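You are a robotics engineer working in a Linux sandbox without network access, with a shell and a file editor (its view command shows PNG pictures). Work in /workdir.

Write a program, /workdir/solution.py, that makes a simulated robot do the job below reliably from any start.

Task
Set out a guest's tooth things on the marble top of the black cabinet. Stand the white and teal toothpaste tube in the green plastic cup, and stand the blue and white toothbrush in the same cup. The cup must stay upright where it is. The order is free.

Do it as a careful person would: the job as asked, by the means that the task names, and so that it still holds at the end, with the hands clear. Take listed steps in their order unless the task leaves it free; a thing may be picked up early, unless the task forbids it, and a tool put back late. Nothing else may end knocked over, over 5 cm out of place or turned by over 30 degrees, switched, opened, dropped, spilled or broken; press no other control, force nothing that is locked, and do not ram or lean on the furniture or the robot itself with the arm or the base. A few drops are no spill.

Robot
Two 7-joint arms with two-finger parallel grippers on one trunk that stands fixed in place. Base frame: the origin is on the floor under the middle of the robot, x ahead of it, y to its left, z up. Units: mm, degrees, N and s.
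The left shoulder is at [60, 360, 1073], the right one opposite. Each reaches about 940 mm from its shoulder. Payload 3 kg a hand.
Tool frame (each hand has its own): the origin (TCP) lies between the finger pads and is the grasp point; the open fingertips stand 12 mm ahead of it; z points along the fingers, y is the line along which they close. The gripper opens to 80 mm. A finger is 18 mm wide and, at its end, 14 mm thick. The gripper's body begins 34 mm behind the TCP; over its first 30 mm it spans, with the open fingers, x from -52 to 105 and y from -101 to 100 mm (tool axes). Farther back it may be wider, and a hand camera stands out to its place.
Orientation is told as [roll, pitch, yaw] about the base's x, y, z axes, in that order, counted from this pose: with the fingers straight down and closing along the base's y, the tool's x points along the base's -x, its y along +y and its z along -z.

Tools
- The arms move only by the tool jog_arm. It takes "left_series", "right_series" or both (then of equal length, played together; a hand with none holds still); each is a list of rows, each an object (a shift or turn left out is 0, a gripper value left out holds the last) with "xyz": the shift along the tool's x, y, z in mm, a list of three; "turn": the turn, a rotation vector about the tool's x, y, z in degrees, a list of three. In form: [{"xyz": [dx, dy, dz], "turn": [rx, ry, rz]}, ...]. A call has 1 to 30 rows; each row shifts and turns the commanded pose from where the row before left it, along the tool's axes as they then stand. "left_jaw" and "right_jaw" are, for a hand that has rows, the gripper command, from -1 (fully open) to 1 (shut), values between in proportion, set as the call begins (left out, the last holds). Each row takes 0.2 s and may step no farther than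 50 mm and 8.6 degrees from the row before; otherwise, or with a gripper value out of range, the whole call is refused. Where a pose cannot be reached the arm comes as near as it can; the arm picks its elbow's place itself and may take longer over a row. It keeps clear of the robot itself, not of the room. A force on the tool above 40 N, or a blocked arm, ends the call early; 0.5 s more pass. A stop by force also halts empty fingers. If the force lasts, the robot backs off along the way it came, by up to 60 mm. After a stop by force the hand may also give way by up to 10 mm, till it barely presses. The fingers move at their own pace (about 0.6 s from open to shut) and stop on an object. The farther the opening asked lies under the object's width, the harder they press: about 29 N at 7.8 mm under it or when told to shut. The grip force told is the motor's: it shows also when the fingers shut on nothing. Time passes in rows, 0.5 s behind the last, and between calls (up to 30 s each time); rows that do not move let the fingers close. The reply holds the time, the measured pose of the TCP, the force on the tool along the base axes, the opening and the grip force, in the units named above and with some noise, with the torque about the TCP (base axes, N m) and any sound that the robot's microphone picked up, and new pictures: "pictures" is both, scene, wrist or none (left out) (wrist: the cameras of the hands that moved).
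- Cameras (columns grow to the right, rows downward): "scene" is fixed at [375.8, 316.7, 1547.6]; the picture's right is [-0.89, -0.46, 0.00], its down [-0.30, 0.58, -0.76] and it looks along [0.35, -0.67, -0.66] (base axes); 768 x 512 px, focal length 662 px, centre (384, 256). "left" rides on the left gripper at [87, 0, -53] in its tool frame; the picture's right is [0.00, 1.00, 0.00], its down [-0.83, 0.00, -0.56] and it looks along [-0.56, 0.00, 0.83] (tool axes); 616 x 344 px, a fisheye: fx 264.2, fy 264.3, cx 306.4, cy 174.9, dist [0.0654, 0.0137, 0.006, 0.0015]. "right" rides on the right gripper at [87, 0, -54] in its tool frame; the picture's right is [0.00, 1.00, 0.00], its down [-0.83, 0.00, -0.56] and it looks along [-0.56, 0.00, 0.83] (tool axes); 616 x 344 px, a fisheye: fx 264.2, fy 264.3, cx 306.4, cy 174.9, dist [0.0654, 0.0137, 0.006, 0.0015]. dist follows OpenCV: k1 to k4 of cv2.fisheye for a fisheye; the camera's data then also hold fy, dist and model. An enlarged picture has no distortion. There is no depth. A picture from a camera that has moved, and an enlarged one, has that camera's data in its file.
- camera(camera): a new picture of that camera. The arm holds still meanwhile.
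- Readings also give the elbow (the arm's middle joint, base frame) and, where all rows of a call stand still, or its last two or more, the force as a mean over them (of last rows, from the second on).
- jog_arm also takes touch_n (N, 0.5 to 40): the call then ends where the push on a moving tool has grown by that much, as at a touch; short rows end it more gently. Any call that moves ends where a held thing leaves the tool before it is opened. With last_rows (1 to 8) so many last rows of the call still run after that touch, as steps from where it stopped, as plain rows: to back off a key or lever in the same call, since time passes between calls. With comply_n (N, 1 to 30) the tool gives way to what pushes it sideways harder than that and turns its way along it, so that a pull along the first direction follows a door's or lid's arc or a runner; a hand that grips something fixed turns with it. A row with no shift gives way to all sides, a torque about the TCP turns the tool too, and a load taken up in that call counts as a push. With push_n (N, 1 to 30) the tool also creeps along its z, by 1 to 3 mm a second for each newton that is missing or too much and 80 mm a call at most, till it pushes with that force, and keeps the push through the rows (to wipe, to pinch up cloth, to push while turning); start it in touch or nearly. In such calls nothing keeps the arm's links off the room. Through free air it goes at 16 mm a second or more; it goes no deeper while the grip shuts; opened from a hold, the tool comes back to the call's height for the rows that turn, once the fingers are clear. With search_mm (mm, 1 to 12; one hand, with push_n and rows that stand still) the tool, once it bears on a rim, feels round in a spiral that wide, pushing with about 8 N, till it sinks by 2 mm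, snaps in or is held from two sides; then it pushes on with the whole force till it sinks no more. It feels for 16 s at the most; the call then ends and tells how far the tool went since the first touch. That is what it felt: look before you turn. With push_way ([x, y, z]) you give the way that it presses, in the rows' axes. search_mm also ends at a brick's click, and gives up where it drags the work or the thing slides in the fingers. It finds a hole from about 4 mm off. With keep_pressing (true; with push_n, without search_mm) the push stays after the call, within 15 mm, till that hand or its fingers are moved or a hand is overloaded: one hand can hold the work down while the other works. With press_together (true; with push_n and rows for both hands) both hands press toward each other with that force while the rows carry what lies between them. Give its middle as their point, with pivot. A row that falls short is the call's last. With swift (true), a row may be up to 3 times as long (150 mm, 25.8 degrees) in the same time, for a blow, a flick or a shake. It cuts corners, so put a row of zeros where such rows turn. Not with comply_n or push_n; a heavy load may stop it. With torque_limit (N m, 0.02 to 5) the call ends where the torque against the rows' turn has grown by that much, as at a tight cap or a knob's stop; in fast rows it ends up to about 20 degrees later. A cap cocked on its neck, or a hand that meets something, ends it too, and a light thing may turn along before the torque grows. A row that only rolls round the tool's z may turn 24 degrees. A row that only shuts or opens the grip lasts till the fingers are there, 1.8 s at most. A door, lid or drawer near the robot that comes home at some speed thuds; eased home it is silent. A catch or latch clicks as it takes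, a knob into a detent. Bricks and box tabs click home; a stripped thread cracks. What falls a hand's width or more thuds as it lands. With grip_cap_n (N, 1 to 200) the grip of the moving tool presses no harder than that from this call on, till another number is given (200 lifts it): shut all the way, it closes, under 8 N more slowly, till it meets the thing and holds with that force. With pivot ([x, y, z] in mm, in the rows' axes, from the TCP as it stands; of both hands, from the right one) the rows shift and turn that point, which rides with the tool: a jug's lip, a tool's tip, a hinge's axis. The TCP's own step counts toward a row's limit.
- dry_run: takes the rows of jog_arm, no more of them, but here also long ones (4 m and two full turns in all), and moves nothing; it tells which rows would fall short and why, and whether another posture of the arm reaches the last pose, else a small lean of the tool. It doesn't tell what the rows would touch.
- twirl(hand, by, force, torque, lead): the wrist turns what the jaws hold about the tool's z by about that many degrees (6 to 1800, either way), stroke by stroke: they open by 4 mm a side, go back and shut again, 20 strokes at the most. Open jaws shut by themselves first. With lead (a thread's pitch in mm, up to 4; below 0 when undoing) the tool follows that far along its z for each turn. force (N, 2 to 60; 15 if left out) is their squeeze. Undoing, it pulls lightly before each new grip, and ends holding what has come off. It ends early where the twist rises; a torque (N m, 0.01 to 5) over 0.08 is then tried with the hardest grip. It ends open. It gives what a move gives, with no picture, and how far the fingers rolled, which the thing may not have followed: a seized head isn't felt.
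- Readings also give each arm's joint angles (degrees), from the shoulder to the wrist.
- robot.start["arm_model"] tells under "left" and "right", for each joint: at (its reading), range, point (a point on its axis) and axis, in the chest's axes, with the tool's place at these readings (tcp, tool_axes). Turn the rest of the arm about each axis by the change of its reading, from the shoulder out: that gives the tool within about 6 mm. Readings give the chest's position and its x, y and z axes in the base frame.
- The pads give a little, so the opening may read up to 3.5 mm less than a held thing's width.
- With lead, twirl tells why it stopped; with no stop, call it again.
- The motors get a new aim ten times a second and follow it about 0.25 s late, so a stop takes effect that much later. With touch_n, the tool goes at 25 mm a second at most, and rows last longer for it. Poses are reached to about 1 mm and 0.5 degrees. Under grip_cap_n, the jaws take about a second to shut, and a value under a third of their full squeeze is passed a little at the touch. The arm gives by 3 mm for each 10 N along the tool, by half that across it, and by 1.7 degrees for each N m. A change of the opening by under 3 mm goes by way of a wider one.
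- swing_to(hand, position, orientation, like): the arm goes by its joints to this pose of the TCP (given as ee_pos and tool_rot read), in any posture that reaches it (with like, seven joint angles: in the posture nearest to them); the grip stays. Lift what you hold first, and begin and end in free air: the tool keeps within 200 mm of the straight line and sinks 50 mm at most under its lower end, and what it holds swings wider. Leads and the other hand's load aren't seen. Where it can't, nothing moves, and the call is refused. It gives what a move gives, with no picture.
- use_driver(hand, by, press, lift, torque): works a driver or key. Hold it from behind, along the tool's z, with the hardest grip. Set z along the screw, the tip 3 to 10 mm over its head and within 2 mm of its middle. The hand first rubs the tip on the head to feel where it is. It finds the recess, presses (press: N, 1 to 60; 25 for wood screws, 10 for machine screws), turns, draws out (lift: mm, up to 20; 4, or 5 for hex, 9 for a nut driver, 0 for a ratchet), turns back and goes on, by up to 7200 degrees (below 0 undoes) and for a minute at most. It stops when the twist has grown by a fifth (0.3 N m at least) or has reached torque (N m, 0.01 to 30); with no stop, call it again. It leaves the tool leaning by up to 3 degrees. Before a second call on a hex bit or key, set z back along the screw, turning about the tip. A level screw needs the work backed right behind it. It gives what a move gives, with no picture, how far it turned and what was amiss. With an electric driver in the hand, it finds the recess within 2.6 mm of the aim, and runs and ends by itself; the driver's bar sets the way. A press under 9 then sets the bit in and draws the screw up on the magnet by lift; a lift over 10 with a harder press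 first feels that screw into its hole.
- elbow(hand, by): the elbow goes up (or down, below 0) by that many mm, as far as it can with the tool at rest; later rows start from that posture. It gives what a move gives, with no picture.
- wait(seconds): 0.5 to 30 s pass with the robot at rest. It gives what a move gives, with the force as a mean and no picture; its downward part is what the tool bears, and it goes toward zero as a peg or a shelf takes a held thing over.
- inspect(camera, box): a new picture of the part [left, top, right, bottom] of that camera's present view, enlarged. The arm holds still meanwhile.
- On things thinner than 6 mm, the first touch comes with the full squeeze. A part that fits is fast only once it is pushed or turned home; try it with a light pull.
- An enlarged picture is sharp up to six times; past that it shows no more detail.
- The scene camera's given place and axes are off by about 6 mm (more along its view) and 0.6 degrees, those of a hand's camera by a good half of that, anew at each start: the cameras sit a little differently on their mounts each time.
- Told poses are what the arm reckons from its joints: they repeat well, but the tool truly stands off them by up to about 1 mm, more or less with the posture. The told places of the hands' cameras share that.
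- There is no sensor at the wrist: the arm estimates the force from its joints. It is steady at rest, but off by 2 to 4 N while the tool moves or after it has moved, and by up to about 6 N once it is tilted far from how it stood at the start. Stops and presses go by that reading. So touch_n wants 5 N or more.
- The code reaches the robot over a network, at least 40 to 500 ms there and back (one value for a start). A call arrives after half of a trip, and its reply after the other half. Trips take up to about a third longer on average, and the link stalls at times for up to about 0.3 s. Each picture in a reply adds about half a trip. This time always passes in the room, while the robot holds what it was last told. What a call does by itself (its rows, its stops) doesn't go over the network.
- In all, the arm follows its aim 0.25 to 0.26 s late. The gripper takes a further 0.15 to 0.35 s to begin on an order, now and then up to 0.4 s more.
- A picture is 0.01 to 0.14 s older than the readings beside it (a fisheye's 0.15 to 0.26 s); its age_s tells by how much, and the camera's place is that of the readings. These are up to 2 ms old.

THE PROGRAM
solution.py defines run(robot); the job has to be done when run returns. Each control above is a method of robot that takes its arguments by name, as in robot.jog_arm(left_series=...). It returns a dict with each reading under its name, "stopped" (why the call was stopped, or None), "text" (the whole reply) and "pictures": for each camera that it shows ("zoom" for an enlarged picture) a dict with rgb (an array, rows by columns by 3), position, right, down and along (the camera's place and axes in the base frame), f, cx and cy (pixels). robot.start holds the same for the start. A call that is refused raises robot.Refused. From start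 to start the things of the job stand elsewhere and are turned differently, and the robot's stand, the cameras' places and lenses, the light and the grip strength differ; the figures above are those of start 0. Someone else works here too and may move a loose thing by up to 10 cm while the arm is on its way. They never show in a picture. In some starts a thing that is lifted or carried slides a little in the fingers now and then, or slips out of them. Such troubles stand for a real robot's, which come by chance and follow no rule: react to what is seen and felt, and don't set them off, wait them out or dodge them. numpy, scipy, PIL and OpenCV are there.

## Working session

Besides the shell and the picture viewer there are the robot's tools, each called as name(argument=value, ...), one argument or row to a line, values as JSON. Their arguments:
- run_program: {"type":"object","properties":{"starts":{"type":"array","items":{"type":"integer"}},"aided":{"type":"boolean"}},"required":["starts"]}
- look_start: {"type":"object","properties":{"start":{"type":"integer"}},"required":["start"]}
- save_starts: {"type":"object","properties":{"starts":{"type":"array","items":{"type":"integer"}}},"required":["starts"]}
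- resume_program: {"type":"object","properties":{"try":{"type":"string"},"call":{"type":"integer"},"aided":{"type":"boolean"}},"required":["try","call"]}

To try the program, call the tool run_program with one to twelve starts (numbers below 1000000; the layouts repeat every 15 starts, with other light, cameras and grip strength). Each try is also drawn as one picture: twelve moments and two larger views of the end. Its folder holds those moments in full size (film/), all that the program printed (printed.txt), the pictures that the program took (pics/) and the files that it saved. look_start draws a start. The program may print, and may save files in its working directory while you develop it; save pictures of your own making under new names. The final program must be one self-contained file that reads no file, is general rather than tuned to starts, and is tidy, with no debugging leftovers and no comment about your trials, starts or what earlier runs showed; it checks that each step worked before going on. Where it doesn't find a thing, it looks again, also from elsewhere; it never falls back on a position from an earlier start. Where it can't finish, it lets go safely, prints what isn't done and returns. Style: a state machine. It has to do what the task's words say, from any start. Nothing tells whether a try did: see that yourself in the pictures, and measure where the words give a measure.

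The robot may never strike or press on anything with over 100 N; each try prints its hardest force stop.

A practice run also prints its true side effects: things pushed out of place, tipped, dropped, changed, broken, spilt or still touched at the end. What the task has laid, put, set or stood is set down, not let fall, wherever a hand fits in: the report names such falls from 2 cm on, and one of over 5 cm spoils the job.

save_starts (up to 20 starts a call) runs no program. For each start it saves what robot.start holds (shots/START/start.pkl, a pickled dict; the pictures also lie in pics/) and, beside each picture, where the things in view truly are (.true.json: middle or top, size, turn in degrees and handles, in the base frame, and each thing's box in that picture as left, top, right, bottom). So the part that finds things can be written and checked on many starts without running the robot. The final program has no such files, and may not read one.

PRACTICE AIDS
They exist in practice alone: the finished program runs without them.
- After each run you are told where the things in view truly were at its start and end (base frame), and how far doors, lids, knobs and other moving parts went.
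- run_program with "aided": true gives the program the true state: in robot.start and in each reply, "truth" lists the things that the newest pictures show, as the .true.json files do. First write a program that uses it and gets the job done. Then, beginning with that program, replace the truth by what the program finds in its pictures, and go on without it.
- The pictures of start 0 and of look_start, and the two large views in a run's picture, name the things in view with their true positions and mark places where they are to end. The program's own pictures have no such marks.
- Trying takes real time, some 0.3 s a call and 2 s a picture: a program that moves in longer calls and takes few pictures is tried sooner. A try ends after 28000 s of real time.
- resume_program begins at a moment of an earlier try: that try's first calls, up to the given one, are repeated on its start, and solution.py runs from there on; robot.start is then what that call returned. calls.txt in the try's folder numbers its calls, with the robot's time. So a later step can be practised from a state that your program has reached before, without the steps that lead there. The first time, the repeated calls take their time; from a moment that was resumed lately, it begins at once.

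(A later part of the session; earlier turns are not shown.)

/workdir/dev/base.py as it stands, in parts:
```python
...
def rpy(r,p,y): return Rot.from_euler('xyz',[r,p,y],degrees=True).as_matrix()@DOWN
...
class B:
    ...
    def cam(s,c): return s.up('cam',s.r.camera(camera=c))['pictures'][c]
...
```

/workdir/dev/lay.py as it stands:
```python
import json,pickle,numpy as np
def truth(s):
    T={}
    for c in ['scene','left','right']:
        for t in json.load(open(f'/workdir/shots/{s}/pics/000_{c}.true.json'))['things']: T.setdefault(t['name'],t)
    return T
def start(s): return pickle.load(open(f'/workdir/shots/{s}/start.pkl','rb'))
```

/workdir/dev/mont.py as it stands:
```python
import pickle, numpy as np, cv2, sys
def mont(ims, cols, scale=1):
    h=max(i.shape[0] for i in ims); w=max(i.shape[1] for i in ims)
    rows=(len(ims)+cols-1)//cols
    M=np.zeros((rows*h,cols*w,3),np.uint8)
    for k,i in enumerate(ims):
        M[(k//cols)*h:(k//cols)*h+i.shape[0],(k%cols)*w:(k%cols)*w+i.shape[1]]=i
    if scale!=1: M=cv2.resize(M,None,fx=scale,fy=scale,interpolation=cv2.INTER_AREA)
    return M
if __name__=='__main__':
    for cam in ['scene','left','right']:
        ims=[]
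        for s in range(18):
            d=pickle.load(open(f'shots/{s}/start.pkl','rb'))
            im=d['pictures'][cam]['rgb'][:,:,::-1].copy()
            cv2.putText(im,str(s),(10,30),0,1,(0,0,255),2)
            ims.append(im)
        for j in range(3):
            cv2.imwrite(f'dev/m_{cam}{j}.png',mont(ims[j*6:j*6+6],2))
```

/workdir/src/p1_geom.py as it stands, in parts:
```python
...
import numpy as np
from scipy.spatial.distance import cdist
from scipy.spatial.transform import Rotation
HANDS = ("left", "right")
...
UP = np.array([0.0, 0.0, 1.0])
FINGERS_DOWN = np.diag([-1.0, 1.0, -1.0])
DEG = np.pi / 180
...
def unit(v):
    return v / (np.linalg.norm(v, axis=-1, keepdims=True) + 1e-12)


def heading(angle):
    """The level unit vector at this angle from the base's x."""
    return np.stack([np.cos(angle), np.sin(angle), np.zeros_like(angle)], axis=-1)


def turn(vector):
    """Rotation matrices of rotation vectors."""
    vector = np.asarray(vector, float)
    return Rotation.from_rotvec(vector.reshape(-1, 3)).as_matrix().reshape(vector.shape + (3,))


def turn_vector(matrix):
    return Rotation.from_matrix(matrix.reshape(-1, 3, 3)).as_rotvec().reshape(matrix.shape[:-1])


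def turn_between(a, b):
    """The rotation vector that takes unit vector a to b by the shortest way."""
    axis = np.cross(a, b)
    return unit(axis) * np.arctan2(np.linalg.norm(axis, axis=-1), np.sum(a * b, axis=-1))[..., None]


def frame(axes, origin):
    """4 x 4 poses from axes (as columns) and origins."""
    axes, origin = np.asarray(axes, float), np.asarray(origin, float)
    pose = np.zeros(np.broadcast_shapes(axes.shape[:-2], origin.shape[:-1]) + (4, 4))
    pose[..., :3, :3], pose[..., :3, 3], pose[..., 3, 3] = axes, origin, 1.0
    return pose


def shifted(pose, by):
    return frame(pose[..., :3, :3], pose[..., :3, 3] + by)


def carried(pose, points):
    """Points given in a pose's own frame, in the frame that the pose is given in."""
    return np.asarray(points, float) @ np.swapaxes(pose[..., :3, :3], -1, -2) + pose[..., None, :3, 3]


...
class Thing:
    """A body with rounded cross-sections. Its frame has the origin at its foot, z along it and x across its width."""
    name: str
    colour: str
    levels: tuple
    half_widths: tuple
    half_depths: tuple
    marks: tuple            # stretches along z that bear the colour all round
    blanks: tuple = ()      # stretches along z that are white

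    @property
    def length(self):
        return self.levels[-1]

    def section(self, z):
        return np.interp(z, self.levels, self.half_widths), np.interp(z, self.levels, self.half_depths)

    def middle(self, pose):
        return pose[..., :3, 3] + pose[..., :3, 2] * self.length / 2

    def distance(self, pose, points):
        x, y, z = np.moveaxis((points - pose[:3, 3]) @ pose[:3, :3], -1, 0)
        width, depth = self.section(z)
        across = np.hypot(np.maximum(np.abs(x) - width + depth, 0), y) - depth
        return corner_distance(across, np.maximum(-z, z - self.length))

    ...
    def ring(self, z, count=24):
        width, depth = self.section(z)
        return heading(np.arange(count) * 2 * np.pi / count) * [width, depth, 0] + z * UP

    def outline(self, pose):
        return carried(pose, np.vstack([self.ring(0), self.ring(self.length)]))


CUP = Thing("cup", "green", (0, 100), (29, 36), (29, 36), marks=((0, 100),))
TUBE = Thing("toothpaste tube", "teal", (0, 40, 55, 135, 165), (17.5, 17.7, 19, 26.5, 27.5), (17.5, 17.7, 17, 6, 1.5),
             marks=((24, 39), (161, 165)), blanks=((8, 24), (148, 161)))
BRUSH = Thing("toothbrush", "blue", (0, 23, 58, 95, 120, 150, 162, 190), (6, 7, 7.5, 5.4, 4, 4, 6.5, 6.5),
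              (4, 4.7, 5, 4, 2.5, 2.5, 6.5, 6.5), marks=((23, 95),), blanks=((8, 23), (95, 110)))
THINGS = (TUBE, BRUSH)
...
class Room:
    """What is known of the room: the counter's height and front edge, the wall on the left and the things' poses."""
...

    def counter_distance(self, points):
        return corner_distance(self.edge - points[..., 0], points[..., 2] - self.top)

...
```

```bash
cd /workdir
cat > src/p2_vision.py <<'E'

# ------------------------------------------------------------------------------------------------------------ vision

HUES = {"green": (85, 148), "teal": (158, 204), "blue": (211, 242)}
PAD_OUTLINE = np.array([[9, 1, 9.5], [9, 9.5, 9.5], [9, 9.5, -7], [9, 8, -7], [-9, 8, -7], [-9, 1, -7]])


def ramp(value, low, high):
    return np.clip((value - low) / (high - low), 0, 1)


def sample(image, pixels):
    """An image's values at [column, row] places; zero outside it."""
    return map_coordinates(image, [pixels[..., 1], pixels[..., 0]], order=1, prefilter=False)


def climb(score, spread, rounds=8, count=160):
    """The offset from zero, sought within about this spread, that scores highest."""
    random, mean, shape = np.random.default_rng(0), np.zeros(len(spread)), np.diag(spread)
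    for _ in range(rounds):
        trials = mean + random.standard_normal((count, len(shape))) @ shape
        trials[0] = mean
        elite = trials[np.argsort(-score(trials), kind="stable")[:count // 8]]
        shape = np.vstack([0.9 * (elite - elite.mean(axis=0)) / np.sqrt(len(elite)), 0.3 * (elite - mean)[:1],
                           0.4 * np.linalg.qr(shape, mode="r")])
        mean = np.average(elite, axis=0, weights=np.arange(len(elite), 0, -1) ** 2)
    return mean


@dataclass
class Camera:
    """A pinhole or fisheye camera. Its pose has x to the picture's right, y down and z along the view."""
    pose: np.ndarray
    focal: np.ndarray
    centre: np.ndarray
    size: np.ndarray
    fisheye: np.ndarray | None

    @classmethod
    def of(cls, picture):
        pose = frame(np.transpose([picture[axis] for axis in ("right", "down", "along")]), picture["position"])
        return cls(pose, np.array([picture["f"], picture.get("fy", picture["f"])]),
                   np.array([picture["cx"], picture["cy"]]) - 0.5, np.array(picture["rgb"].shape[1::-1]),
                   picture["dist"] if picture.get("model") == "fisheye" else None)

    @property
    def place(self):
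        return self.pose[:3, 3]

    def bent(self, angle):
        return angle * np.polyval([*self.fisheye[::-1], 1.0], angle ** 2)

    def project(self, points):
        local = (points - self.place) @ self.pose[:3, :3]
        flat, depth = local[..., :2], local[..., 2:]
        if self.fisheye is None:
            return self.centre + self.focal * flat / np.maximum(depth, 1.0)
        return self.centre + self.focal * unit(flat) * self.bent(
            np.arctan2(np.linalg.norm(flat, axis=-1, keepdims=True), depth))

    def at_height(self, pixels, z):
        """Where the rays through these pixels come down to a height."""
        flat = (pixels - self.centre) / self.focal
        if self.fisheye is not None:
            angles = np.linspace(0, 85 * DEG, 400)
            flat = unit(flat) * np.tan(np.interp(np.linalg.norm(flat, axis=-1, keepdims=True), self.bent(angles), angles))
        ray = flat @ self.pose[:3, :2].T + self.pose[:3, 2]
        return self.place + ray * (z - self.place[2]) / np.minimum(ray[..., 2:], -1e-6)

    def covers(self, pixels):
        return np.all((pixels >= 0) & (pixels <= self.size - 1), axis=-1)

    def scale(self, point):
        """Pixels to a mm at a point."""
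        return self.focal[0] / np.linalg.norm(point - self.place)


class View:
    """A picture with its camera, and balls (centres, radii) that fill the parts of the robot that may hide things."""

    def __init__(self, rgb, camera, screens=(np.zeros((0, 3)), np.zeros(0))):
        self.camera, self.screens = camera, screens
        pixels = rgb[::4, ::4].reshape(-1, 3) + 1.0
        pale = pixels[(pixels.max(axis=1) < 250) & (pixels.min(axis=1) > 0.55 * pixels.max(axis=1))]
        cast = np.ones(3)
        if len(pale) > 100:
            pale = pale[pale[:, 1] >= np.percentile(pale[:, 1], 60)]
            cast = np.median(pale / pale[:, 1:2], axis=0)
        balanced = np.minimum(rgb * (cast.max() / cast), 255).astype(np.float32)
        self.hue, self.saturation, self.value = cv2.split(
            cv2.cvtColor(cv2.GaussianBlur(balanced, (0, 0), 0.6), cv2.COLOR_RGB2HSV))
        self.shade = np.log(self.value + 8)

    def mask(self, colour):
        low, high = HUES[colour]
        return ((self.hue > low) & (self.hue < high)) * ramp(self.saturation, 0.13, 0.3) * ramp(
            self.saturation * self.value, 7, 14)

    def blobs(self, colour, z, smallest, largest):
        """The patches of a colour, as points at a height, whose area (mm squared) lies within bounds."""
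        count, labels, stats, centres = cv2.connectedComponentsWithStats((self.mask(colour) > 0.4).astype(np.uint8))
        for label in range(1, count):
            pixels = stats[label, cv2.CC_STAT_AREA]
            if pixels > 5 and smallest < pixels / self.camera.scale(self.camera.at_height(centres[label], z)) ** 2 < largest:
                yield self.camera.at_height(np.argwhere(labels == label)[:, ::-1], z)

    def sees(self, points, others):
        """Which points are in the picture and hidden neither by the robot nor by the other things."""
        place, (centres, radii) = self.camera.place, self.screens
        rays = points - place
        along = np.clip(rays @ (centres - place).T / np.sum(rays ** 2, axis=1)[:, None], 0, 1)
        free = np.all(np.linalg.norm(along[..., None] * rays[:, None] + place - centres, axis=2) > radii, axis=1)
        sight = points[:, None] - unit(rays)[:, None] * np.arange(0, 200, 2.0)[:, None]
        for thing, pose in others.items():
            inside = thing.distance(pose, sight) < 0
            if thing is CUP:
                inside = (inside[:, 1:] != inside[:, :-1]) & (sight[:, 1:, 2] < pose[2, 3] + CUP.length)
            free &= ~inside.any(axis=1)
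        return free & self.camera.covers(self.camera.project(points))


def probes(thing, pose, place, margin):
    """Points in a thing's frame that show its colour when seen from a place, and points close by that do not."""
    eye = (place - pose[:3, 3]) @ pose[:3, :3]

    def skin(levels, angles, lift=0.0):
        z, angle = (grid.ravel() for grid in np.meshgrid(levels, angles))
        width, depth = thing.section(z)
        point = heading(np.arctan2(eye[1] / depth, eye[0] / width) + angle)
        normal = unit(point * np.c_[depth, width, 0 * z])
        return point * np.c_[width, depth, 0 * z] + np.outer(z, UP) + lift * normal

    sides, front = np.array([-90, 90]) * DEG, np.arcsin(np.linspace(-0.92, 0.92, 8))
    coloured, plain = [], []
    for low, high in thing.marks:
        levels = np.linspace(low + 1, high - 1, int(np.clip((high - low) / 7, 3, 10)))
        coloured.append(skin(levels, front))
        plain += [skin(levels, sides, margin), skin(levels, sides, 2 * margin)]
    if thing is CUP:
        coloured += [skin([CUP.length], front + np.pi, -margin), skin(np.linspace(5, 95, 8), sides, -margin)]
        plain += [skin([z], front + behind, lift * margin) for z, behind in ((0, 0), (CUP.length, np.pi)) for lift in (1.5, 3)]
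    for end, way in thing.blanks:
        plain.append(skin(end + way * margin * np.array([1.2, 2.5]), front))
    return np.vstack(coloured), np.vstack(plain)


class Match:
    """How well poses near a given one agree with one view: 1 where all probes in sight show what they should."""

    def __init__(self, thing, pose, view, others, blur):
        self.camera = view.camera
        self.mask = cv2.GaussianBlur(view.mask(thing.colour), (0, 0), np.clip(blur * view.camera.scale(thing.middle(pose)), 0.3, 16))
        coloured, plain = probes(thing, pose, view.camera.place, blur + 1 / view.camera.scale(thing.middle(pose)))
        seen, seen_plain = (view.sees(carried(pose, points), others) for points in (coloured, plain))
        self.share = seen.mean()
        self.points = np.vstack([coloured[seen], plain[seen_plain]])
        self.weights = np.r_[np.full(seen.sum(), 1 / max(seen.sum(), 1)), np.full(seen_plain.sum(), -1 / max(seen_plain.sum(), 8))]

    def __call__(self, poses):
        return sample(self.mask, self.camera.project(carried(poses, self.points))) @ self.weights


def fit(thing, pose, views, others, slide, twist, pivot=None, blurs=(5, 2, 0.7), tie=0.0):
    """Fit a thing's pose to views. Gives the pose and its quality, from 0 to 1.

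    slide and twist are rows of shifts and of rotation vectors (about the pivot) that span the search. tie is what a
    step of one row's size must gain in quality to be worth taking.
    """
    others = {other: at for other, at in others.items() if other is not thing}
    pivot = thing.middle(pose) if pivot is None else pivot
    moves = block_diag(np.reshape(slide, (-1, 3)), np.reshape(twist, (-1, 3)))
    amounts = np.zeros(len(moves))

    def moved(by):
        shift, spin = (by @ moves)[..., :3], turn((by @ moves)[..., 3:])
        return frame(spin, pivot + shift - spin @ pivot) @ pose

    def agreement(matches, by):
        return sum(match.share * match(moved(by)) for match in matches) / max(sum(match.share for match in matches), 0.12)

    for blur in blurs:
        matches = [Match(thing, moved(amounts), view, others, blur) for view in views]
        amounts = amounts + climb(lambda by: agreement(matches, amounts + by)
                                  - tie / max(blur, 1) * np.sum((amounts + by) ** 2, axis=-1),
                                  np.full(len(moves), (blur / blurs[0]) ** 0.7))
    return moved(amounts), agreement([Match(thing, moved(amounts), view, others, 0.7) for view in views], amounts)


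def mount_error(view, tool, opening):
    """How far a hand's camera sits from its told place (in its own axes), by the dark finger pads in its picture."""
    camera = view.camera
    share = np.linspace(0.15, 0.85, 6)[:, None, None]
    points, normals = [], []
    for side in (-1, 1):
        corners = carried(tool, (PAD_OUTLINE + [0, opening / 2, 0]) * [1, side, 1])
        run = unit(np.diff(camera.project(corners), axis=0))
        points.append(corners[:-1] + share * np.diff(corners, axis=0))
        normals.append(np.broadcast_to(side * run[:, ::-1] * [1, -1], (len(share),) + run.shape))
    points, normals = np.reshape(points, (-1, 3)), np.reshape(normals, (-1, 2))

    def contrast(errors, reach):
        shade = cv2.GaussianBlur(view.shade, (0, 0), reach * 0.7)
        pixels = camera.project(points - (errors @ camera.pose[:3, :3].T)[:, None])
        return np.tanh(sample(shade, pixels + reach * normals) - sample(shade, pixels - reach * normals)).mean(axis=1)

    grid = np.array(list(product(np.arange(-9.0, 9.1), repeat=3)))
    error = grid[contrast(grid, 2.0).argmax()]
    return error + climb(lambda by: contrast(error + by, 1.0), np.full(3, 0.7))

E
sed -i 's/^from scipy.spatial.distance import cdist/from scipy.linalg import block_diag\nfrom scipy.ndimage import map_coordinates\nfrom scipy.spatial.distance import cdist/; s/blanks: tuple = ()      # stretches along z that are white/blanks: tuple = ()      # (z, direction) where a mark gives way to white all round/; s/blanks=((8, 24), (148, 161))/blanks=((24, -1), (161, -1), (165, 1))/; s/blanks=((8, 23), (95, 110))/blanks=((23, -1), (95, 1))/' src/p1_geom.py
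cat > dev/tcal.py <<'E'
import sys,glob; sys.path.insert(0,'dev')
from lay import *
from base import rpy
for p in ('p1_geom','p2_vision'): exec(open(f'src/{p}.py').read())
S=sorted(int(x.split('/')[1]) for x in glob.glob('shots/*'))
L=pickle.load(open('runs/003_start0/log.pkl','rb')); last={}; Z=[]
for t,r in L:
    last.update(r)
    if t=='zoom': Z.append((r['pictures']['zoom'],dict(last)))
pic,st=Z[2]; cam=Camera.of(pic); tool=frame(rpy(*st['right_tool_rot']),st['right_ee_pos'])
uv=np.array([[335,148],[246,149],[175,275],[186,278],[240,362],[312,360]])*616/500-.5
D=[]
for s in S:
    d=start(s)
    for h in HANDS: D.append((s,h,View(d['pictures'][h]['rgb'],Camera.of(d['pictures'][h])),frame(rpy(*d[h+'_tool_rot']),d[h+'_ee_pos']),d[h+'_opening']))
e0=np.zeros(3)
for it in range(3):
    M=np.linalg.inv(tool)@cam.pose; o=M[:3,3]+M[:3,:3]@e0
    ray=np.c_[(uv-cam.centre)/cam.focal,np.ones(6)]@M[:3,:3].T
    P=o+ray*((np.array([9,9,9,9,-9,-9])-o[0])/ray[:,0])[:,None]
    PAD_OUTLINE=P*[1,-1,1]-[0,40.05,0]; print(PAD_OUTLINE.round(1).tolist())
    E=np.array([mount_error(*d[2:]) for d in D]); print(E.mean(0).round(2),E.std(0).round(2),np.abs(E).max(0).round(1),E[1].round(2))
    e0=E[1]-E.mean(0)
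print(np.sort(np.linalg.norm(E-E.mean(0),axis=1)).round(1)[::5])
T=np.array([(np.linalg.inv(d[3])@d[2].camera.pose)[:3,3] for d in D]); print(T.mean(0),T.std(0))
E
python3 dev/tcal.py
```

```text
[[9.0, 0.5, 7.0], [9.0, 10.9, 6.9], [9.0, 11.4, -8.5], [9.0, 10.1, -8.8], [-9.0, 10.2, -8.5], [-9.0, 2.0, -8.3]]
[-0.39 -0.29 -5.26] [2.45 2.05 4.77] [ 5.7  4.8 14.5] [ 0.66 -0.3  -0.89]
[[9.0, -1.8, 8.7], [9.0, 8.3, 8.6], [9.0, 8.7, -6.3], [9.0, 7.5, -6.6], [-9.0, 7.9, -6.0], [-9.0, -0.1, -5.8]]
[-0.27  0.28  0.7 ] [2.31 1.95 4.85] [ 5.6  5.4 13.5] [0.7  0.47 5.13]
[[9.0, -1.8, 8.5], [9.0, 8.3, 8.4], [9.0, 8.7, -6.5], [9.0, 7.5, -6.8], [-9.0, 7.9, -6.2], [-9.0, -0.1, -6.0]]
[-0.27  0.41  0.63] [2.31 1.94 4.84] [ 5.6  5.4 13.4] [0.7  0.59 5.06]
[0.8 1.8 2.2 2.5 3.  3.1 3.3 3.8 3.9 4.1 4.3 4.8 5.1 5.3 5.5 5.7 6.  6.6
 6.8 7.3 7.7 8.2 8.9 9.3]
[ 8.66167217e+01  3.55220455e-03 -5.43447706e+01] [0.7563247  0.81638696 0.81556665]
```

```bash
cd /workdir; sed -i 's/grid = np.array(list(product(np.arange(-9.0, 9.1), repeat=3)))/grid = np.array(list(product(np.arange(-9.0, 9.1), np.arange(-9.0, 9.1), np.arange(-20.0, 20.1))))/' src/p2_vision.py
cat >> dev/tcal.py <<'E'
for run in ('003_start0','004_start6'):
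    last={}
    for t,r in pickle.load(open(f'runs/{run}/log.pkl','rb')):
        last.update(r)
        for h,p in r.get('pictures',{}).items():
            if h in HANDS: print(run,h,last[h+'_opening'],mount_error(View(p['rgb'],Camera.of(p)),frame(rpy(*last[h+'_tool_rot']),last[h+'_ee_pos']),last[h+'_opening']).round(1))
res=[]
for (s,h,v,tool,o),e in zip(D,E):
    c=truth(s)['beaker']['top']; P=frame(np.eye(3),[c[0],c[1],860]); uv=v.camera.project(CUP.outline(P))
    if not v.camera.covers(uv).all() or uv[:,1].max()>240: continue
    out=[]
    for k in (0,1):
        v.camera=replace(v.camera,pose=shifted(v.camera.pose,k*v.camera.pose[:3,:3]@e))
        Q,q=fit(CUP,P,[v],{},np.eye(3)[:2]*8,[]); d=(Q-P)[:3,3]; u=unit((P[:3,3]-v.camera.place)*[1,1,0]); out+=[d@u,d@np.cross(UP,u),q]
    res.append(out)
res=np.array(res); print(len(res),res.mean(0).round(2),res.std(0).round(2))
E
python3 dev/tcal.py
```

```text
[[9.0, 0.5, 7.0], [9.0, 10.9, 6.9], [9.0, 11.4, -8.5], [9.0, 10.1, -8.8], [-9.0, 10.2, -8.5], [-9.0, 2.0, -8.3]]
[-0.28 -0.41 -5.55] [2.41 2.03 5.09] [ 5.7  6.4 15.6] [ 0.66 -0.3  -0.89]
[[9.0, -1.8, 8.7], [9.0, 8.2, 8.6], [9.0, 8.7, -6.3], [9.0, 7.4, -6.6], [-9.0, 7.9, -6.0], [-9.0, -0.1, -5.8]]
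[-0.27  0.32  0.83] [2.3  1.94 4.84] [ 5.6  5.4 13.6] [0.7  0.5  5.26]
[[9.0, -1.8, 8.5], [9.0, 8.3, 8.4], [9.0, 8.7, -6.5], [9.0, 7.4, -6.8], [-9.0, 7.9, -6.2], [-9.0, -0.1, -6.0]]
[-0.27  0.41  0.64] [2.31 1.94 4.84] [ 5.6  5.4 13.4] [0.7  0.59 5.07]
[0.8 1.8 2.2 2.5 3.  3.1 3.3 3.8 3.9 4.1 4.3 4.8 5.1 5.3 5.5 5.7 6.  6.6
 6.8 7.3 7.7 8.2 8.9 9.3]
[ 8.66167217e+01  3.55220455e-03 -5.43447706e+01] [0.7563247  0.81638696 0.81556665]
003_start0 right 80.1 [0.7 0.6 5.1]
003_start0 left 80.1 [ 1.1 -0.   2.4]
003_start0 right 80.1 [0.4 0.9 5.2]
003_start0 left 80.1 [ 0.2 -0.6  2.7]
003_start0 right 80.1 [-1.1 -0.3  4.8]
003_start0 right 80.1 [-1.2 -0.3  4.8]
004_start6 right 80.0 [-4.   1.2 -2. ]
004_start6 left 80.0 [-0.4  1.2 -9. ]
004_start6 right 40.1 [-4.1  2.2 -0.8]
004_start6 right 10.6 [-3.3  1.9 -0.2]
004_start6 left 80.0 [ 0.   0.6 -8.7]
004_start6 left 80.0 [ 0.1  0.7 -8.7]
004_start6 left 31.5 [-1.2  0.7 -9.2]
004_start6 right 31.7 [-2.8  1.8 -1.9]
004_start6 left 7.2 [ 0.5  0.1 -9. ]
004_start6 right 31.7 [-3.  2. -2.]
004_start6 right 31.7 [-3.   2.2 -1.9]
004_start6 right 31.7 [-2.7  2.1 -1.8]
004_start6 left 24.1 [ 0.1  0.1 -9.1]
50 [ 5.63  0.06  0.77  5.46 -0.45  0.76] [4.4  3.64 0.08 3.12 1.92 0.07]
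```

```bash
cd /workdir; sed -i 's/^PAD_OUTLINE = .*/PAD_OUTLINE = np.array([[9, -0.5, 8.5], [9, 8.5, 8.4], [9, 8.9, -6.5], [9, 7.6, -6.8], [-9, 8.1, -6.2], [-9, 0.1, -6.0]])/' src/p2_vision.py
cat > dev/tfit0.py <<'E'
import sys,glob,time; sys.path.insert(0,'dev')
from lay import *
from base import rpy
from mont import mont
for p in ('p1_geom','p2_vision'): exec(open(f'src/{p}.py').read())
def load(run):
    last={};Z=[];mount={};h=None
    for t,r in pickle.load(open(f'runs/{run}/log.pkl','rb')):
        last.update(r); tools={h:frame(rpy(*last[h+'_tool_rot']),last[h+'_ee_pos']) for h in HANDS}
        if t=='start':
            for h in HANDS:
                p=r['pictures'][h]; mount[h]=mount_error(View(p['rgb'],Camera.of(p)),tools[h],80.1)
        if t=='zoom':
            p=r['pictures']['zoom']; h=min(HANDS,key=lambda h:np.linalg.norm(carried(tools[h],[[87,0,-54]])-p['position'])); c=Camera.of(p); c.pose=shifted(c.pose,c.pose[:3,:3]@mount[h]); Z.append((View(p['rgb'],c),p['rgb']))
    return Z
A=load('003_start0');B=load('004_start6')
def up(x,y,z,yaw): return frame(turn(yaw*DEG*UP),[x,y,z])
def lying(x,y,yaw):
    z=heading(np.array(yaw*DEG)); xx=np.cross(UP,z); return frame(np.c_[xx,np.cross(z,xx),z],np.array([x,y,864.7])-95*z)
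ims=[]
for th,P,(v,rgb) in [(CUP,up(706,-224,860,0),A[1]),(CUP,up(596,-77,860,0),B[2]),(CUP,up(597,-79,860,0),B[3]),(CUP,up(596,-77,860,0),B[1]),(TUBE,up(788,-465,860,84),A[0]),(TUBE,up(546,-221,860,-70),B[0]),(TUBE,up(600,-85,983.5,30),B[1]),(BRUSH,lying(716,-82,-140),A[4]),(BRUSH,lying(677,137,45),B[4])]:
    t0=time.time(); P0=shifted(P,[6,-5,0]); Q,q=fit(th,P0,[v],{},np.eye(3)[:2]*8,[] if th is CUP else UP*.15); d=th.middle(Q)-th.middle(P); u=unit((P[:3,3]-v.camera.place)*[1,1,0])
    print(th.name,np.round([d@u,d@np.cross(UP,u),turn_vector(Q[:3,:3]@P[:3,:3].T)[2]/DEG,q,time.time()-t0],2))
    im=rgb[:,:,::-1].copy(); m=v.mask(th.colour)[...,None]; im=(im*(1-.5*m)+.5*m*255*np.array([1,0,1])).astype(np.uint8)
    for pts,col in zip(probes(th,Q,v.camera.place,.7+1/v.camera.scale(th.middle(Q))),((0,255,255),(0,0,255))):
        for a in v.camera.project(carried(Q,pts)): cv2.circle(im,tuple(a.round().astype(int).tolist()),2,col,-1)
    ims.append(im)
cv2.imwrite('dev/v.png',mont(ims,3,.7))
E
python3 dev/tfit0.py
```

```text
cup [ 3.45 -1.3   0.    0.62  0.06]
cup [ 3.96 -1.23  0.    0.81  0.05]
cup [ 3.08 -0.84  0.    0.75  0.05]
cup [ 21.31 -15.33   0.     0.29   0.05]
toothpaste tube [ 5.48  1.11 -1.5   0.69  0.04]
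toothpaste tube [-3.400e-01  1.120e+00  8.748e+01  1.200e-01  5.000e-02]
toothpaste tube [0.72 1.77 0.76 0.34 0.05]
toothbrush [ 2.91 -0.39 -0.18  0.87  0.05]
toothbrush [-2.38 -0.3   0.04  0.87  0.06]
```

View /workdir/dev/v.png

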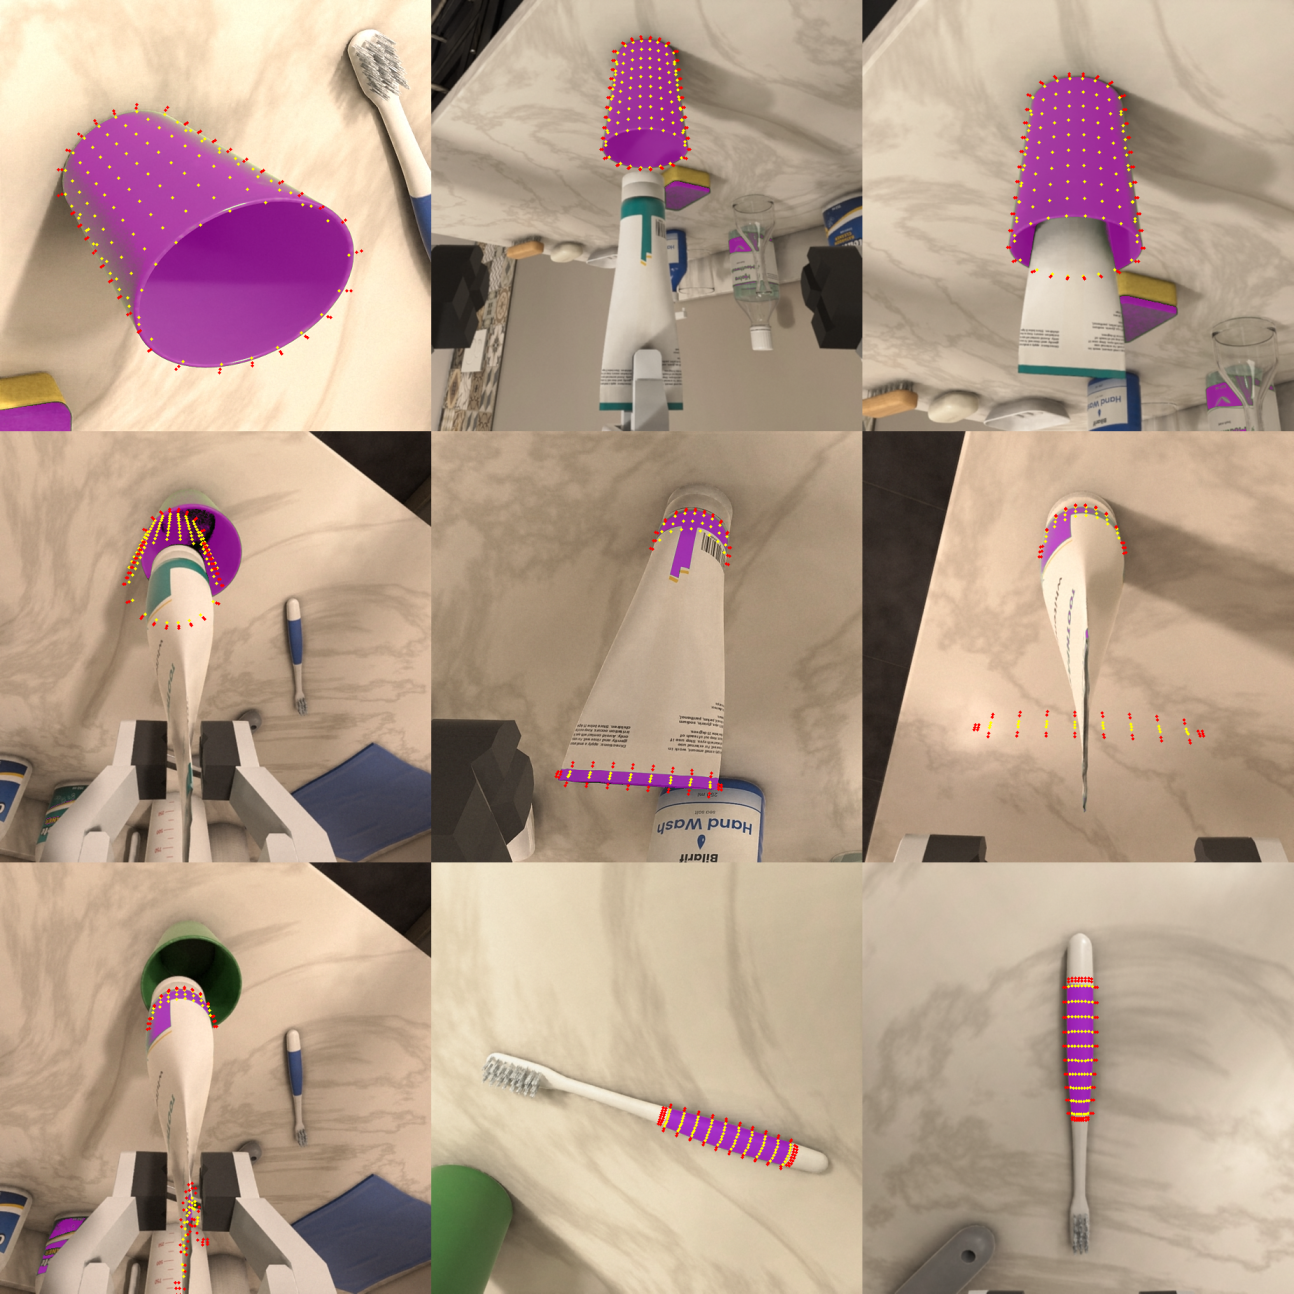

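```bash
cd /workdir; python3 - <<'E'
s=open('src/p2_vision.py').read()
a=s.index('class View:'); b=s.index('def mount_error')
new='''def in_sight(place, points, screens, others):
    """Which points are hidden from a place neither by balls (centres, radii) nor by the other things."""
    centres, radii = screens
    rays = points - place
    along = np.clip(rays @ (centres - place).T / np.sum(rays ** 2, axis=1)[:, None], 0, 1)
    free = np.all(np.linalg.norm(along[..., None] * rays[:, None] + place - centres, axis=2) > radii, axis=1)
    sight = points[:, None] - unit(rays)[:, None] * np.arange(0, 240, 3.0)[:, None]
    for thing, pose in others.items():
        blocked = thing.distance(pose, sight) < 0
        if thing is CUP:
            blocked = (blocked[:, 1:] != blocked[:, :-1]) & (sight[:, 1:, 2] < pose[2, 3] + CUP.length)
        free &= ~blocked.any(axis=1)
    return free


class View:
    """A white-balanced picture with its camera, and balls that fill the parts of the robot that may hide things."""

    def __init__(self, rgb, camera, screens=NO_BALLS):
        self.camera, self.screens, self.masks = camera, screens, {}
        pixels = rgb[::4, ::4].reshape(-1, 3) + 1.0
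        pale = pixels[(pixels.max(axis=1) < 250) & (pixels.min(axis=1) > 0.55 * pixels.max(axis=1))]
        cast = np.ones(3)
        if len(pale) > 100:
            pale = pale[pale[:, 1] >= np.percentile(pale[:, 1], 60)]
            cast = np.median(pale / pale[:, 1:2], axis=0)
        balanced = np.minimum(rgb * (cast.max() / cast), 255).astype(np.float32)
        self.hue, self.saturation, self.value = cv2.split(
            cv2.cvtColor(cv2.GaussianBlur(balanced, (0, 0), 0.7), cv2.COLOR_RGB2HSV))
        self.shade = np.log(self.value + 8)

    def mask(self, colour, blur=0.0):
        """How clearly each pixel has a colour, from 0 to 1, blurred by so many pixels."""
        blur = round(min(blur, 16) * 2) / 2
        if (colour, blur) not in self.masks:
            (low, high), saturations = COLOURS[colour]
            mask = ((self.hue > low) & (self.hue < high)) * ramp(self.saturation, *saturations)
            self.masks[colour, blur] = cv2.GaussianBlur(mask * ramp(self.saturation * self.value, 5, 10), (0, 0), blur + 0.1)
        return self.masks[colour, blur]

    def patches(self, thing, room):
        """The pixels of each patch over the counter's front part that has a thing's colour and size, largest first."""
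        _, labels, stats, centres = cv2.connectedComponentsWithStats((self.mask(thing.colour, 0.5) > 0.5).astype(np.uint8))
        for label in 1 + np.argsort(-stats[1:, cv2.CC_STAT_AREA])[:40]:
            spot = self.camera.at_height(centres[label], room.top + 60)
            pixels = stats[label, cv2.CC_STAT_AREA]
            smallest, largest = PATCH_AREAS[thing]
            if pixels > 7 and smallest < pixels / self.camera.scale(spot) ** 2 < largest:
                yield np.argwhere(labels == label)[:, ::-1]


def cup_probes(eye, margin):
    """Points just inside and just outside the cup's outline, as seen from a point in its own frame."""
    rings = np.vstack([CUP.ring(CUP_HEEL, 48), CUP.ring(CUP.length, 48)])
    axes = turn(turn_between(UP, unit(-eye)))
    local = (rings - eye) @ axes
    corners = ConvexHull(local[:, :2] / local[:, 2:]).vertices
    corners = rings[np.r_[corners, corners[0]]]
    run = np.r_[0, np.cumsum(np.linalg.norm(np.diff(unit(corners - eye), axis=0), axis=1))]
    outline = np.transpose([np.interp(np.arange(72) / 72 * run[-1], run, column) for column in corners.T])
    outward = unit(np.cross(np.roll(outline, -1, axis=0) - np.roll(outline, 1, axis=0), outline - eye))
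    return [np.vstack([outline + side * step * margin * outward for step in (1.2, 3)]) for side in (-1, 1)]


def probes(thing, pose, place, margin):
    """Points in a thing's frame that show its colour when seen from a place, and points close by that do not."""
    eye = (place - pose[:3, 3]) @ pose[:3, :3]
    if thing is CUP:
        return cup_probes(eye, margin)

    def skin(levels, angles):
        z, angle = (grid.ravel() for grid in np.meshgrid(levels, angles))
        width, depth = thing.section(z)
        point = heading(np.arctan2(eye[1] / depth, eye[0] / width) + angle)
        return point * np.c_[width, depth, 0 * z] + np.outer(z, UP), unit(point * np.c_[depth, width, 0 * z])

    front = np.arcsin(np.linspace(-0.88, 0.88, 8))
    coloured, plain = [np.zeros((0, 3))], [np.zeros((0, 3))]
    for low, high, ends_sharply in thing.marks:
        levels = np.linspace(low + 1, high - 1, int(np.clip((high - low) / 7, 3, 10)))
        face, normals = skin(levels, front)
        if np.mean(np.sum(normals * unit(eye - face), axis=1)) > 0.15:
            sides, outward = skin(levels, np.array([-90, 90]) * DEG)
            steps = margin * np.array([1.2, 2.5])
            coloured.append(face)
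            plain += [sides + step * outward for step in steps]
            plain.append(skin(np.r_[low - steps, high + steps] if ends_sharply else low - steps, front)[0])
    return np.vstack(coloured), np.vstack(plain)


class Match:
    """How well poses near a given one agree with one view: 1 where all probes in sight show what they should."""

    def __init__(self, thing, pose, view, others, blur):
        self.camera = camera = view.camera
        scale = camera.scale(thing.middle(pose))
        self.mask = view.mask(thing.colour, blur * scale)
        seen = []
        for points in probes(thing, pose, camera.place, blur + 1 / scale):
            placed = carried(pose, points)
            seen.append(points[in_sight(camera.place, placed, view.screens, others) & camera.covers(camera.project(placed))])
        self.count, plain = map(len, seen)
        self.points = np.vstack(seen)
        self.weights = np.r_[np.full(self.count, 1 / max(self.count, 1)), np.full(plain, -1 / max(plain, 8))]

    def __call__(self, poses):
        return sample(self.mask, self.camera.project(carried(poses, self.points))) @ self.weights


def judge(thing, pose, views, room, blur):
    """A function that rates poses near this one by all the views."""
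    others = {other: at for other, at in room.poses.items() if other is not thing}
    matches = [Match(thing, pose, view, others, blur) for view in views]
    total = max(sum(match.count for match in matches), 8)
    return lambda poses: sum((match.count / total * match(poses) for match in matches), np.zeros(poses.shape[:-2]))


def fit(thing, pose, views, room, slide, twist=(), pivot=None, blurs=(5, 2, 0.7), tie=0.01):
    """Fit a thing's pose to views. Gives the pose and its quality, from 0 to 1.

    slide and twist are rows of shifts and of rotation vectors (about the pivot) that span the search. tie is what a
    step of one row's size must gain in quality to be worth taking.
    """
    pivot = thing.middle(pose) if pivot is None else pivot
    moves = block_diag(np.reshape(slide, (-1, 3)), np.reshape(twist, (-1, 3)))
    amounts = np.zeros(len(moves))

    def moved(by):
        shift, spin = (by @ moves)[..., :3], turn((by @ moves)[..., 3:])
        return frame(spin, pivot + shift - spin @ pivot) @ pose

    for blur in blurs:
        rate = judge(thing, moved(amounts), views, room, blur)
        amounts = climb(lambda by: rate(moved(by)) - tie / max(blur, 1) ** 1.5 * np.sum(by ** 2, axis=-1),
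                        amounts, (blur / blurs[0]) ** 0.6)
    return moved(amounts), float(judge(thing, moved(amounts), views, room, 0.7)(moved(amounts)))


def resting(thing, level, point, bearing, slope, top):
    """The pose of a thing that touches the counter, rises at a slope towards a bearing and has a level over a point."""
    along = heading(bearing) * np.cos(slope) + UP * np.sin(slope)
    across = heading(bearing + 90 * DEG)
    pose = frame(np.c_[across, np.cross(along, across), along], point - level * along)
    lowest = carried(pose, np.vstack([thing.ring(z) for z in thing.rests_on]))[:, 2].min()
    return shifted(pose, (top - lowest) * UP)


def guesses(thing, view, room):
    """Poses that would explain the patches in a view, each with whether the thing rests on the counter alone."""
    def at_level(pixels, level, slope):
        height = carried(resting(thing, 0, np.zeros(3), 0.0, slope, room.top), [level * UP])[0, 2]
        return view.camera.at_height(pixels, height)

    def ends(points):
        direction = np.linalg.svd(points - points.mean(axis=0), full_matrices=False)[2][0]
        return points.mean(axis=0) + np.outer(np.percentile((points - points.mean(axis=0)) @ direction, [1, 99]), direction)

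    free_slopes, propped_slopes = SLOPES[thing]
    for pixels in islice(view.patches(thing, room), 6):
        for slope, way in product(np.radians(free_slopes + propped_slopes), (1, -1)):
            if way < 0 and slope > 89 * DEG:
                continue
            low, high, _ = thing.marks[-1]
            if thing is BRUSH:
                first, last = (at_level(end, level, slope) for end, level in zip(ends(pixels)[::way], (low, high)))
            else:
                first, last = ends(at_level(pixels, (low + high) / 2, slope))[::way]
            bearing = np.arctan2(*(last - first)[1::-1]) + (0 if thing is BRUSH else 90 * DEG)
            pose = resting(thing, (low + high) / 2, (first + last) / 2, bearing, slope, room.top)
            if room.on_counter(thing.middle(pose)):
                yield pose, round(slope / DEG) in free_slopes


def head_shows(pose, views):
    """How clearly the brush's white neck and head stand out from the counter where this pose has them."""
    across, along = np.meshgrid(np.arange(-9.0, 9.1, 0.75), np.arange(124.0, 188.0, 2))
    points = carried(pose, np.stack([across, 0 * across + 2, along], axis=-1))
    found = []
    for view in views:
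        profiles = sample(view.shade, view.camera.project(points))
        wiggle = np.abs(np.diff(profiles, axis=1)).sum(axis=1) - np.abs(profiles[:, -1] - profiles[:, 0])
        seen = view.camera.covers(view.camera.project(points)).all(axis=1) & in_sight(
            view.camera.place, points.mean(axis=1), view.screens, {})
        found.append(np.where(seen, np.tanh(wiggle), 0.35).mean())
    return np.mean(found)


def identify(thing, views, room):
    """A thing's pose as these enlarged views show it, or None."""
    ranked = sorted((guess for view in views for guess in guesses(thing, view, room)),
                    key=lambda guess: -judge(thing, guess[0], views, room, 2.5)(guess[0]) * (1.3 if guess[1] else 1))
    best, best_merit = None, -np.inf
    for guess, free in ranked[:6]:
        if free:
            pose, quality = fit(thing, guess, views, room, 6 * LEVEL, () if thing is CUP else 6 * DEG * UP, tie=0.003)
        else:
            pose, quality = fit(thing, guess, views, room, 4 * np.eye(3), 7 * DEG * np.eye(3))
        merit = quality + 0.2 * free + (head_shows(pose, views) if thing is BRUSH else 0)
        if quality > SURE[thing] and merit > best_merit:
            best, best_merit = pose, merit
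    return best


def blue_in_cup(view, cup):
    """Whether the brush's blue grip shows inside the cup's rim and ends about there."""
    pixels = np.argwhere(cv2.erode(view.mask(BRUSH.colour), np.ones((3, 3))) > 0.6)[:, ::-1]
    off_centre = np.linalg.norm((view.camera.at_height(pixels, cup[2, 3] + CUP.length) - cup[:3, 3])[:, :2], axis=1)
    return np.sum(off_centre < CUP.half_widths[-1] - 2) / view.camera.scale(CUP.middle(cup)) ** 2 > 12


def brightening(view, points):
    """In a grid of points: the row at which the picture turns from dark to light most clearly, and by how much."""
    pixels = view.camera.project(points)
    profile = np.median(sample(view.shade, pixels), axis=1)
    seen = view.camera.covers(pixels).all(axis=1)
    rise = (profile[6:] - profile[:-6]) * (seen[6:] & seen[:-6])
    first = np.argmax(rise > 0.7 * rise.max())
    return points[first + np.argmax(rise[first:first + 6]) + 3, 0], rise.max()


def find_edge(view, top):
    """The x of the counter's front edge, where the dark cabinet gives way to marble, or None."""
    x, y = np.meshgrid(np.arange(350, 800, 3.0), view.camera.place[1] + np.arange(-200, 201, 20), indexing="ij")
    point, rise = brightening(view, np.stack([x, y, 0 * x + top], axis=-1))
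    return point[0] if rise > 0.3 else None


def find_wall(view):
    """The y of the wall on the left, where the dark floor ends, or None."""
    y, x = np.meshgrid(np.arange(520, 1400, 8.0), view.camera.place[0] + np.arange(0, 101, 10), indexing="ij")
    point, rise = brightening(view, np.stack([x, y, 0 * x], axis=-1))
    return point[1] if rise > 0.15 else None


'''
s=s[:a]+new+s[b:]
s=s.replace('HUES = {"green": (85, 148), "teal": (158, 204), "blue": (211, 242)}','''COLOURS = {"green": ((68, 148), (0.07, 0.17)),      # the range of hues, and the saturations over which it fades in
           "teal": ((150, 202), (0.08, 0.2)),
           "blue": ((211, 245), (0.16, 0.32))}
PATCH_AREAS = {CUP: (1500, 16000), TUBE: (30, 3000), BRUSH: (150, 2200)}
SURE = {CUP: 0.62, TUBE: 0.5, BRUSH: 0.55}          # the quality of fit from which a thing counts as found
SLOPES = {CUP: ((90,), ()),                         # degrees: resting on the counter alone, and propped up
          TUBE: ((90, -8), (8, 22, 38, 54, 70)),
          BRUSH: ((0,), (-12, 12, 30, 45, 60))}
CUP_HEEL = 2.0                                      # height of the rounding at the cup's foot''')
s=s.replace('''def climb(score, spread, rounds=8, count=160):
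    """The offset from zero, sought within about this spread, that scores highest."""
    random, mean, shape = np.random.default_rng(0), np.zeros(len(spread)), np.diag(spread)''','''def climb(score, mean, spread, rounds=8, count=160):
    """The vector that scores highest, sought by ever closer sampling from about this spread round a first one."""
    random, shape = np.random.default_rng(0), spread * np.eye(len(mean))''')
s=s.replace('''    error = grid[contrast(grid, 2.0).argmax()]
    return error + climb(lambda by: contrast(error + by, 1.0), np.full(3, 0.7))''','''    return climb(lambda errors: contrast(errors, 1.0), grid[contrast(grid, 2.0).argmax()], 0.7)''')
s=s.replace("each patch over the counter's front part that","each patch that")
open('src/p2_vision.py','w').write(s)
s=open('src/p1_geom.py').read()
s=s.replace('''    marks: tuple            # stretches along z that bear the colour all round
    blanks: tuple = ()      # (z, direction) where a mark gives way to white all round
''','''    marks: tuple            # stretches of z that bear the colour all round, and whether it ends at their upper end
    rests_on: tuple         # the levels that can touch the counter
''')
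s=s.replace("marks=((0, 100),))","marks=((0, 100, True),), rests_on=(0,))")
s=s.replace("marks=((24, 39), (161, 165)), blanks=((24, -1), (161, -1), (165, 1)))","marks=((24, 39, False), (161, 165, True)), rests_on=(0, 40, 55, 165))")
s=s.replace("marks=((23, 95),), blanks=((23, -1), (95, 1)))","marks=((23, 95, True),), rests_on=(0, 58, 150))")
s=s.replace("FINGERS_DOWN =","LEVEL = np.eye(3)[:2]\nNO_BALLS = (np.zeros((0, 3)), np.zeros(0))\nFINGERS_DOWN =",1)
s=s.replace('''    def counter_distance''','''    def on_counter(self, point):
        """Whether a point lies over the counter's front part."""
        return self.edge - 20 < point[0] < self.edge + self.TALL_CLUTTER_FROM and -1000 < point[1] < self.wall + 20

    def in_cup(self, thing):
        return thing in self.poses and CUP.distance(self.poses[CUP], self.poses[thing][:3, 3] + 10 * UP) < 0

    def counter_distance''')
open('src/p1_geom.py','w').write(s)
E
cat > dev/tdet.py <<'E'
import sys,glob,time; sys.path.insert(0,'dev')
from lay import *
from base import rpy
for p in ('p1_geom','p2_vision'): exec(open(f'src/{p}.py').read())
EDGE=[520,520,570,520,570,520,470,470,520,570,470,520,470,520,570]
WALL=[690,790,740,690,740,740,690,740,690,690,690,740,690,690,740]
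S=sorted(int(x.split('/')[1]) for x in glob.glob('shots/*')); res=[];W=[];Ed=[];det={}
for s in S:
    d=start(s); T=truth(s); room=Room(edge=EDGE[s%15],wall=WALL[s%15])
    for h in HANDS:
        v=View(d['pictures'][h]['rgb'],Camera.of(d['pictures'][h])); e=mount_error(v,frame(rpy(*d[h+'_tool_rot']),d[h+'_ee_pos']),80.1)
        v.camera.pose=shifted(v.camera.pose,v.camera.pose[:3,:3]@e)
        if v.camera.place[0]<room.edge-90:
            Ed.append(round((find_edge(v,860) or 0)-room.edge))
            if h=='left': W.append(round((find_wall(v) or 0)-room.wall))
        c=T['beaker']['top']; P=frame(np.eye(3),[c[0],c[1],860]); uv=v.camera.project(CUP.outline(P))
        if not v.camera.covers(uv).all() or uv[:,1].max()>240: continue
        Q,q=fit(CUP,P,[v],room,LEVEL*8); dd=(Q-P)[:3,3]; u=unit((P[:3,3]-v.camera.place)*[1,1,0]); res.append([dd@u,dd@np.cross(UP,u),q])
    if s<130:
      v=View(d['pictures']['scene']['rgb'],Camera.of(d['pictures']['scene']))
      for th,n in((CUP,'beaker'),(TUBE,'toothpaste tube'),(BRUSH,'toothbrush')):
        P=identify(th,[v],room); c=T[n].get('centre',T[n].get('top'))
        det.setdefault(n,[]).append('-' if P is None else f"{np.linalg.norm(th.middle(P)[:2]-c[:2]):.0f}"+('F' if th is BRUSH and P[:3,2]@heading(np.array(T[n]['yaw']*DEG))<.9 else ''))
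res=np.array(res); print(len(res),res.mean(0).round(2),res.std(0).round(2),res[:,2].min()); print('wall',W); print('edge',Ed)
for n in det: print(n,*det[n])
E
time python3 dev/tdet.py
```

```text
Traceback (most recent call last):
  File "/workdir/dev/tdet.py", line 22, in <module>
    P=identify(th,[v],room); c=T[n].get('centre',T[n].get('top'))
  File "<string>", line 275, in identify
  File "<string>", line 275, in <genexpr>
  File "<string>", line 244, in guesses
NameError: name 'islice' is not defined. Did you mean: 'slice'?

real	0m0.667s
user	0m0.755s
sys	0m0.100s
```

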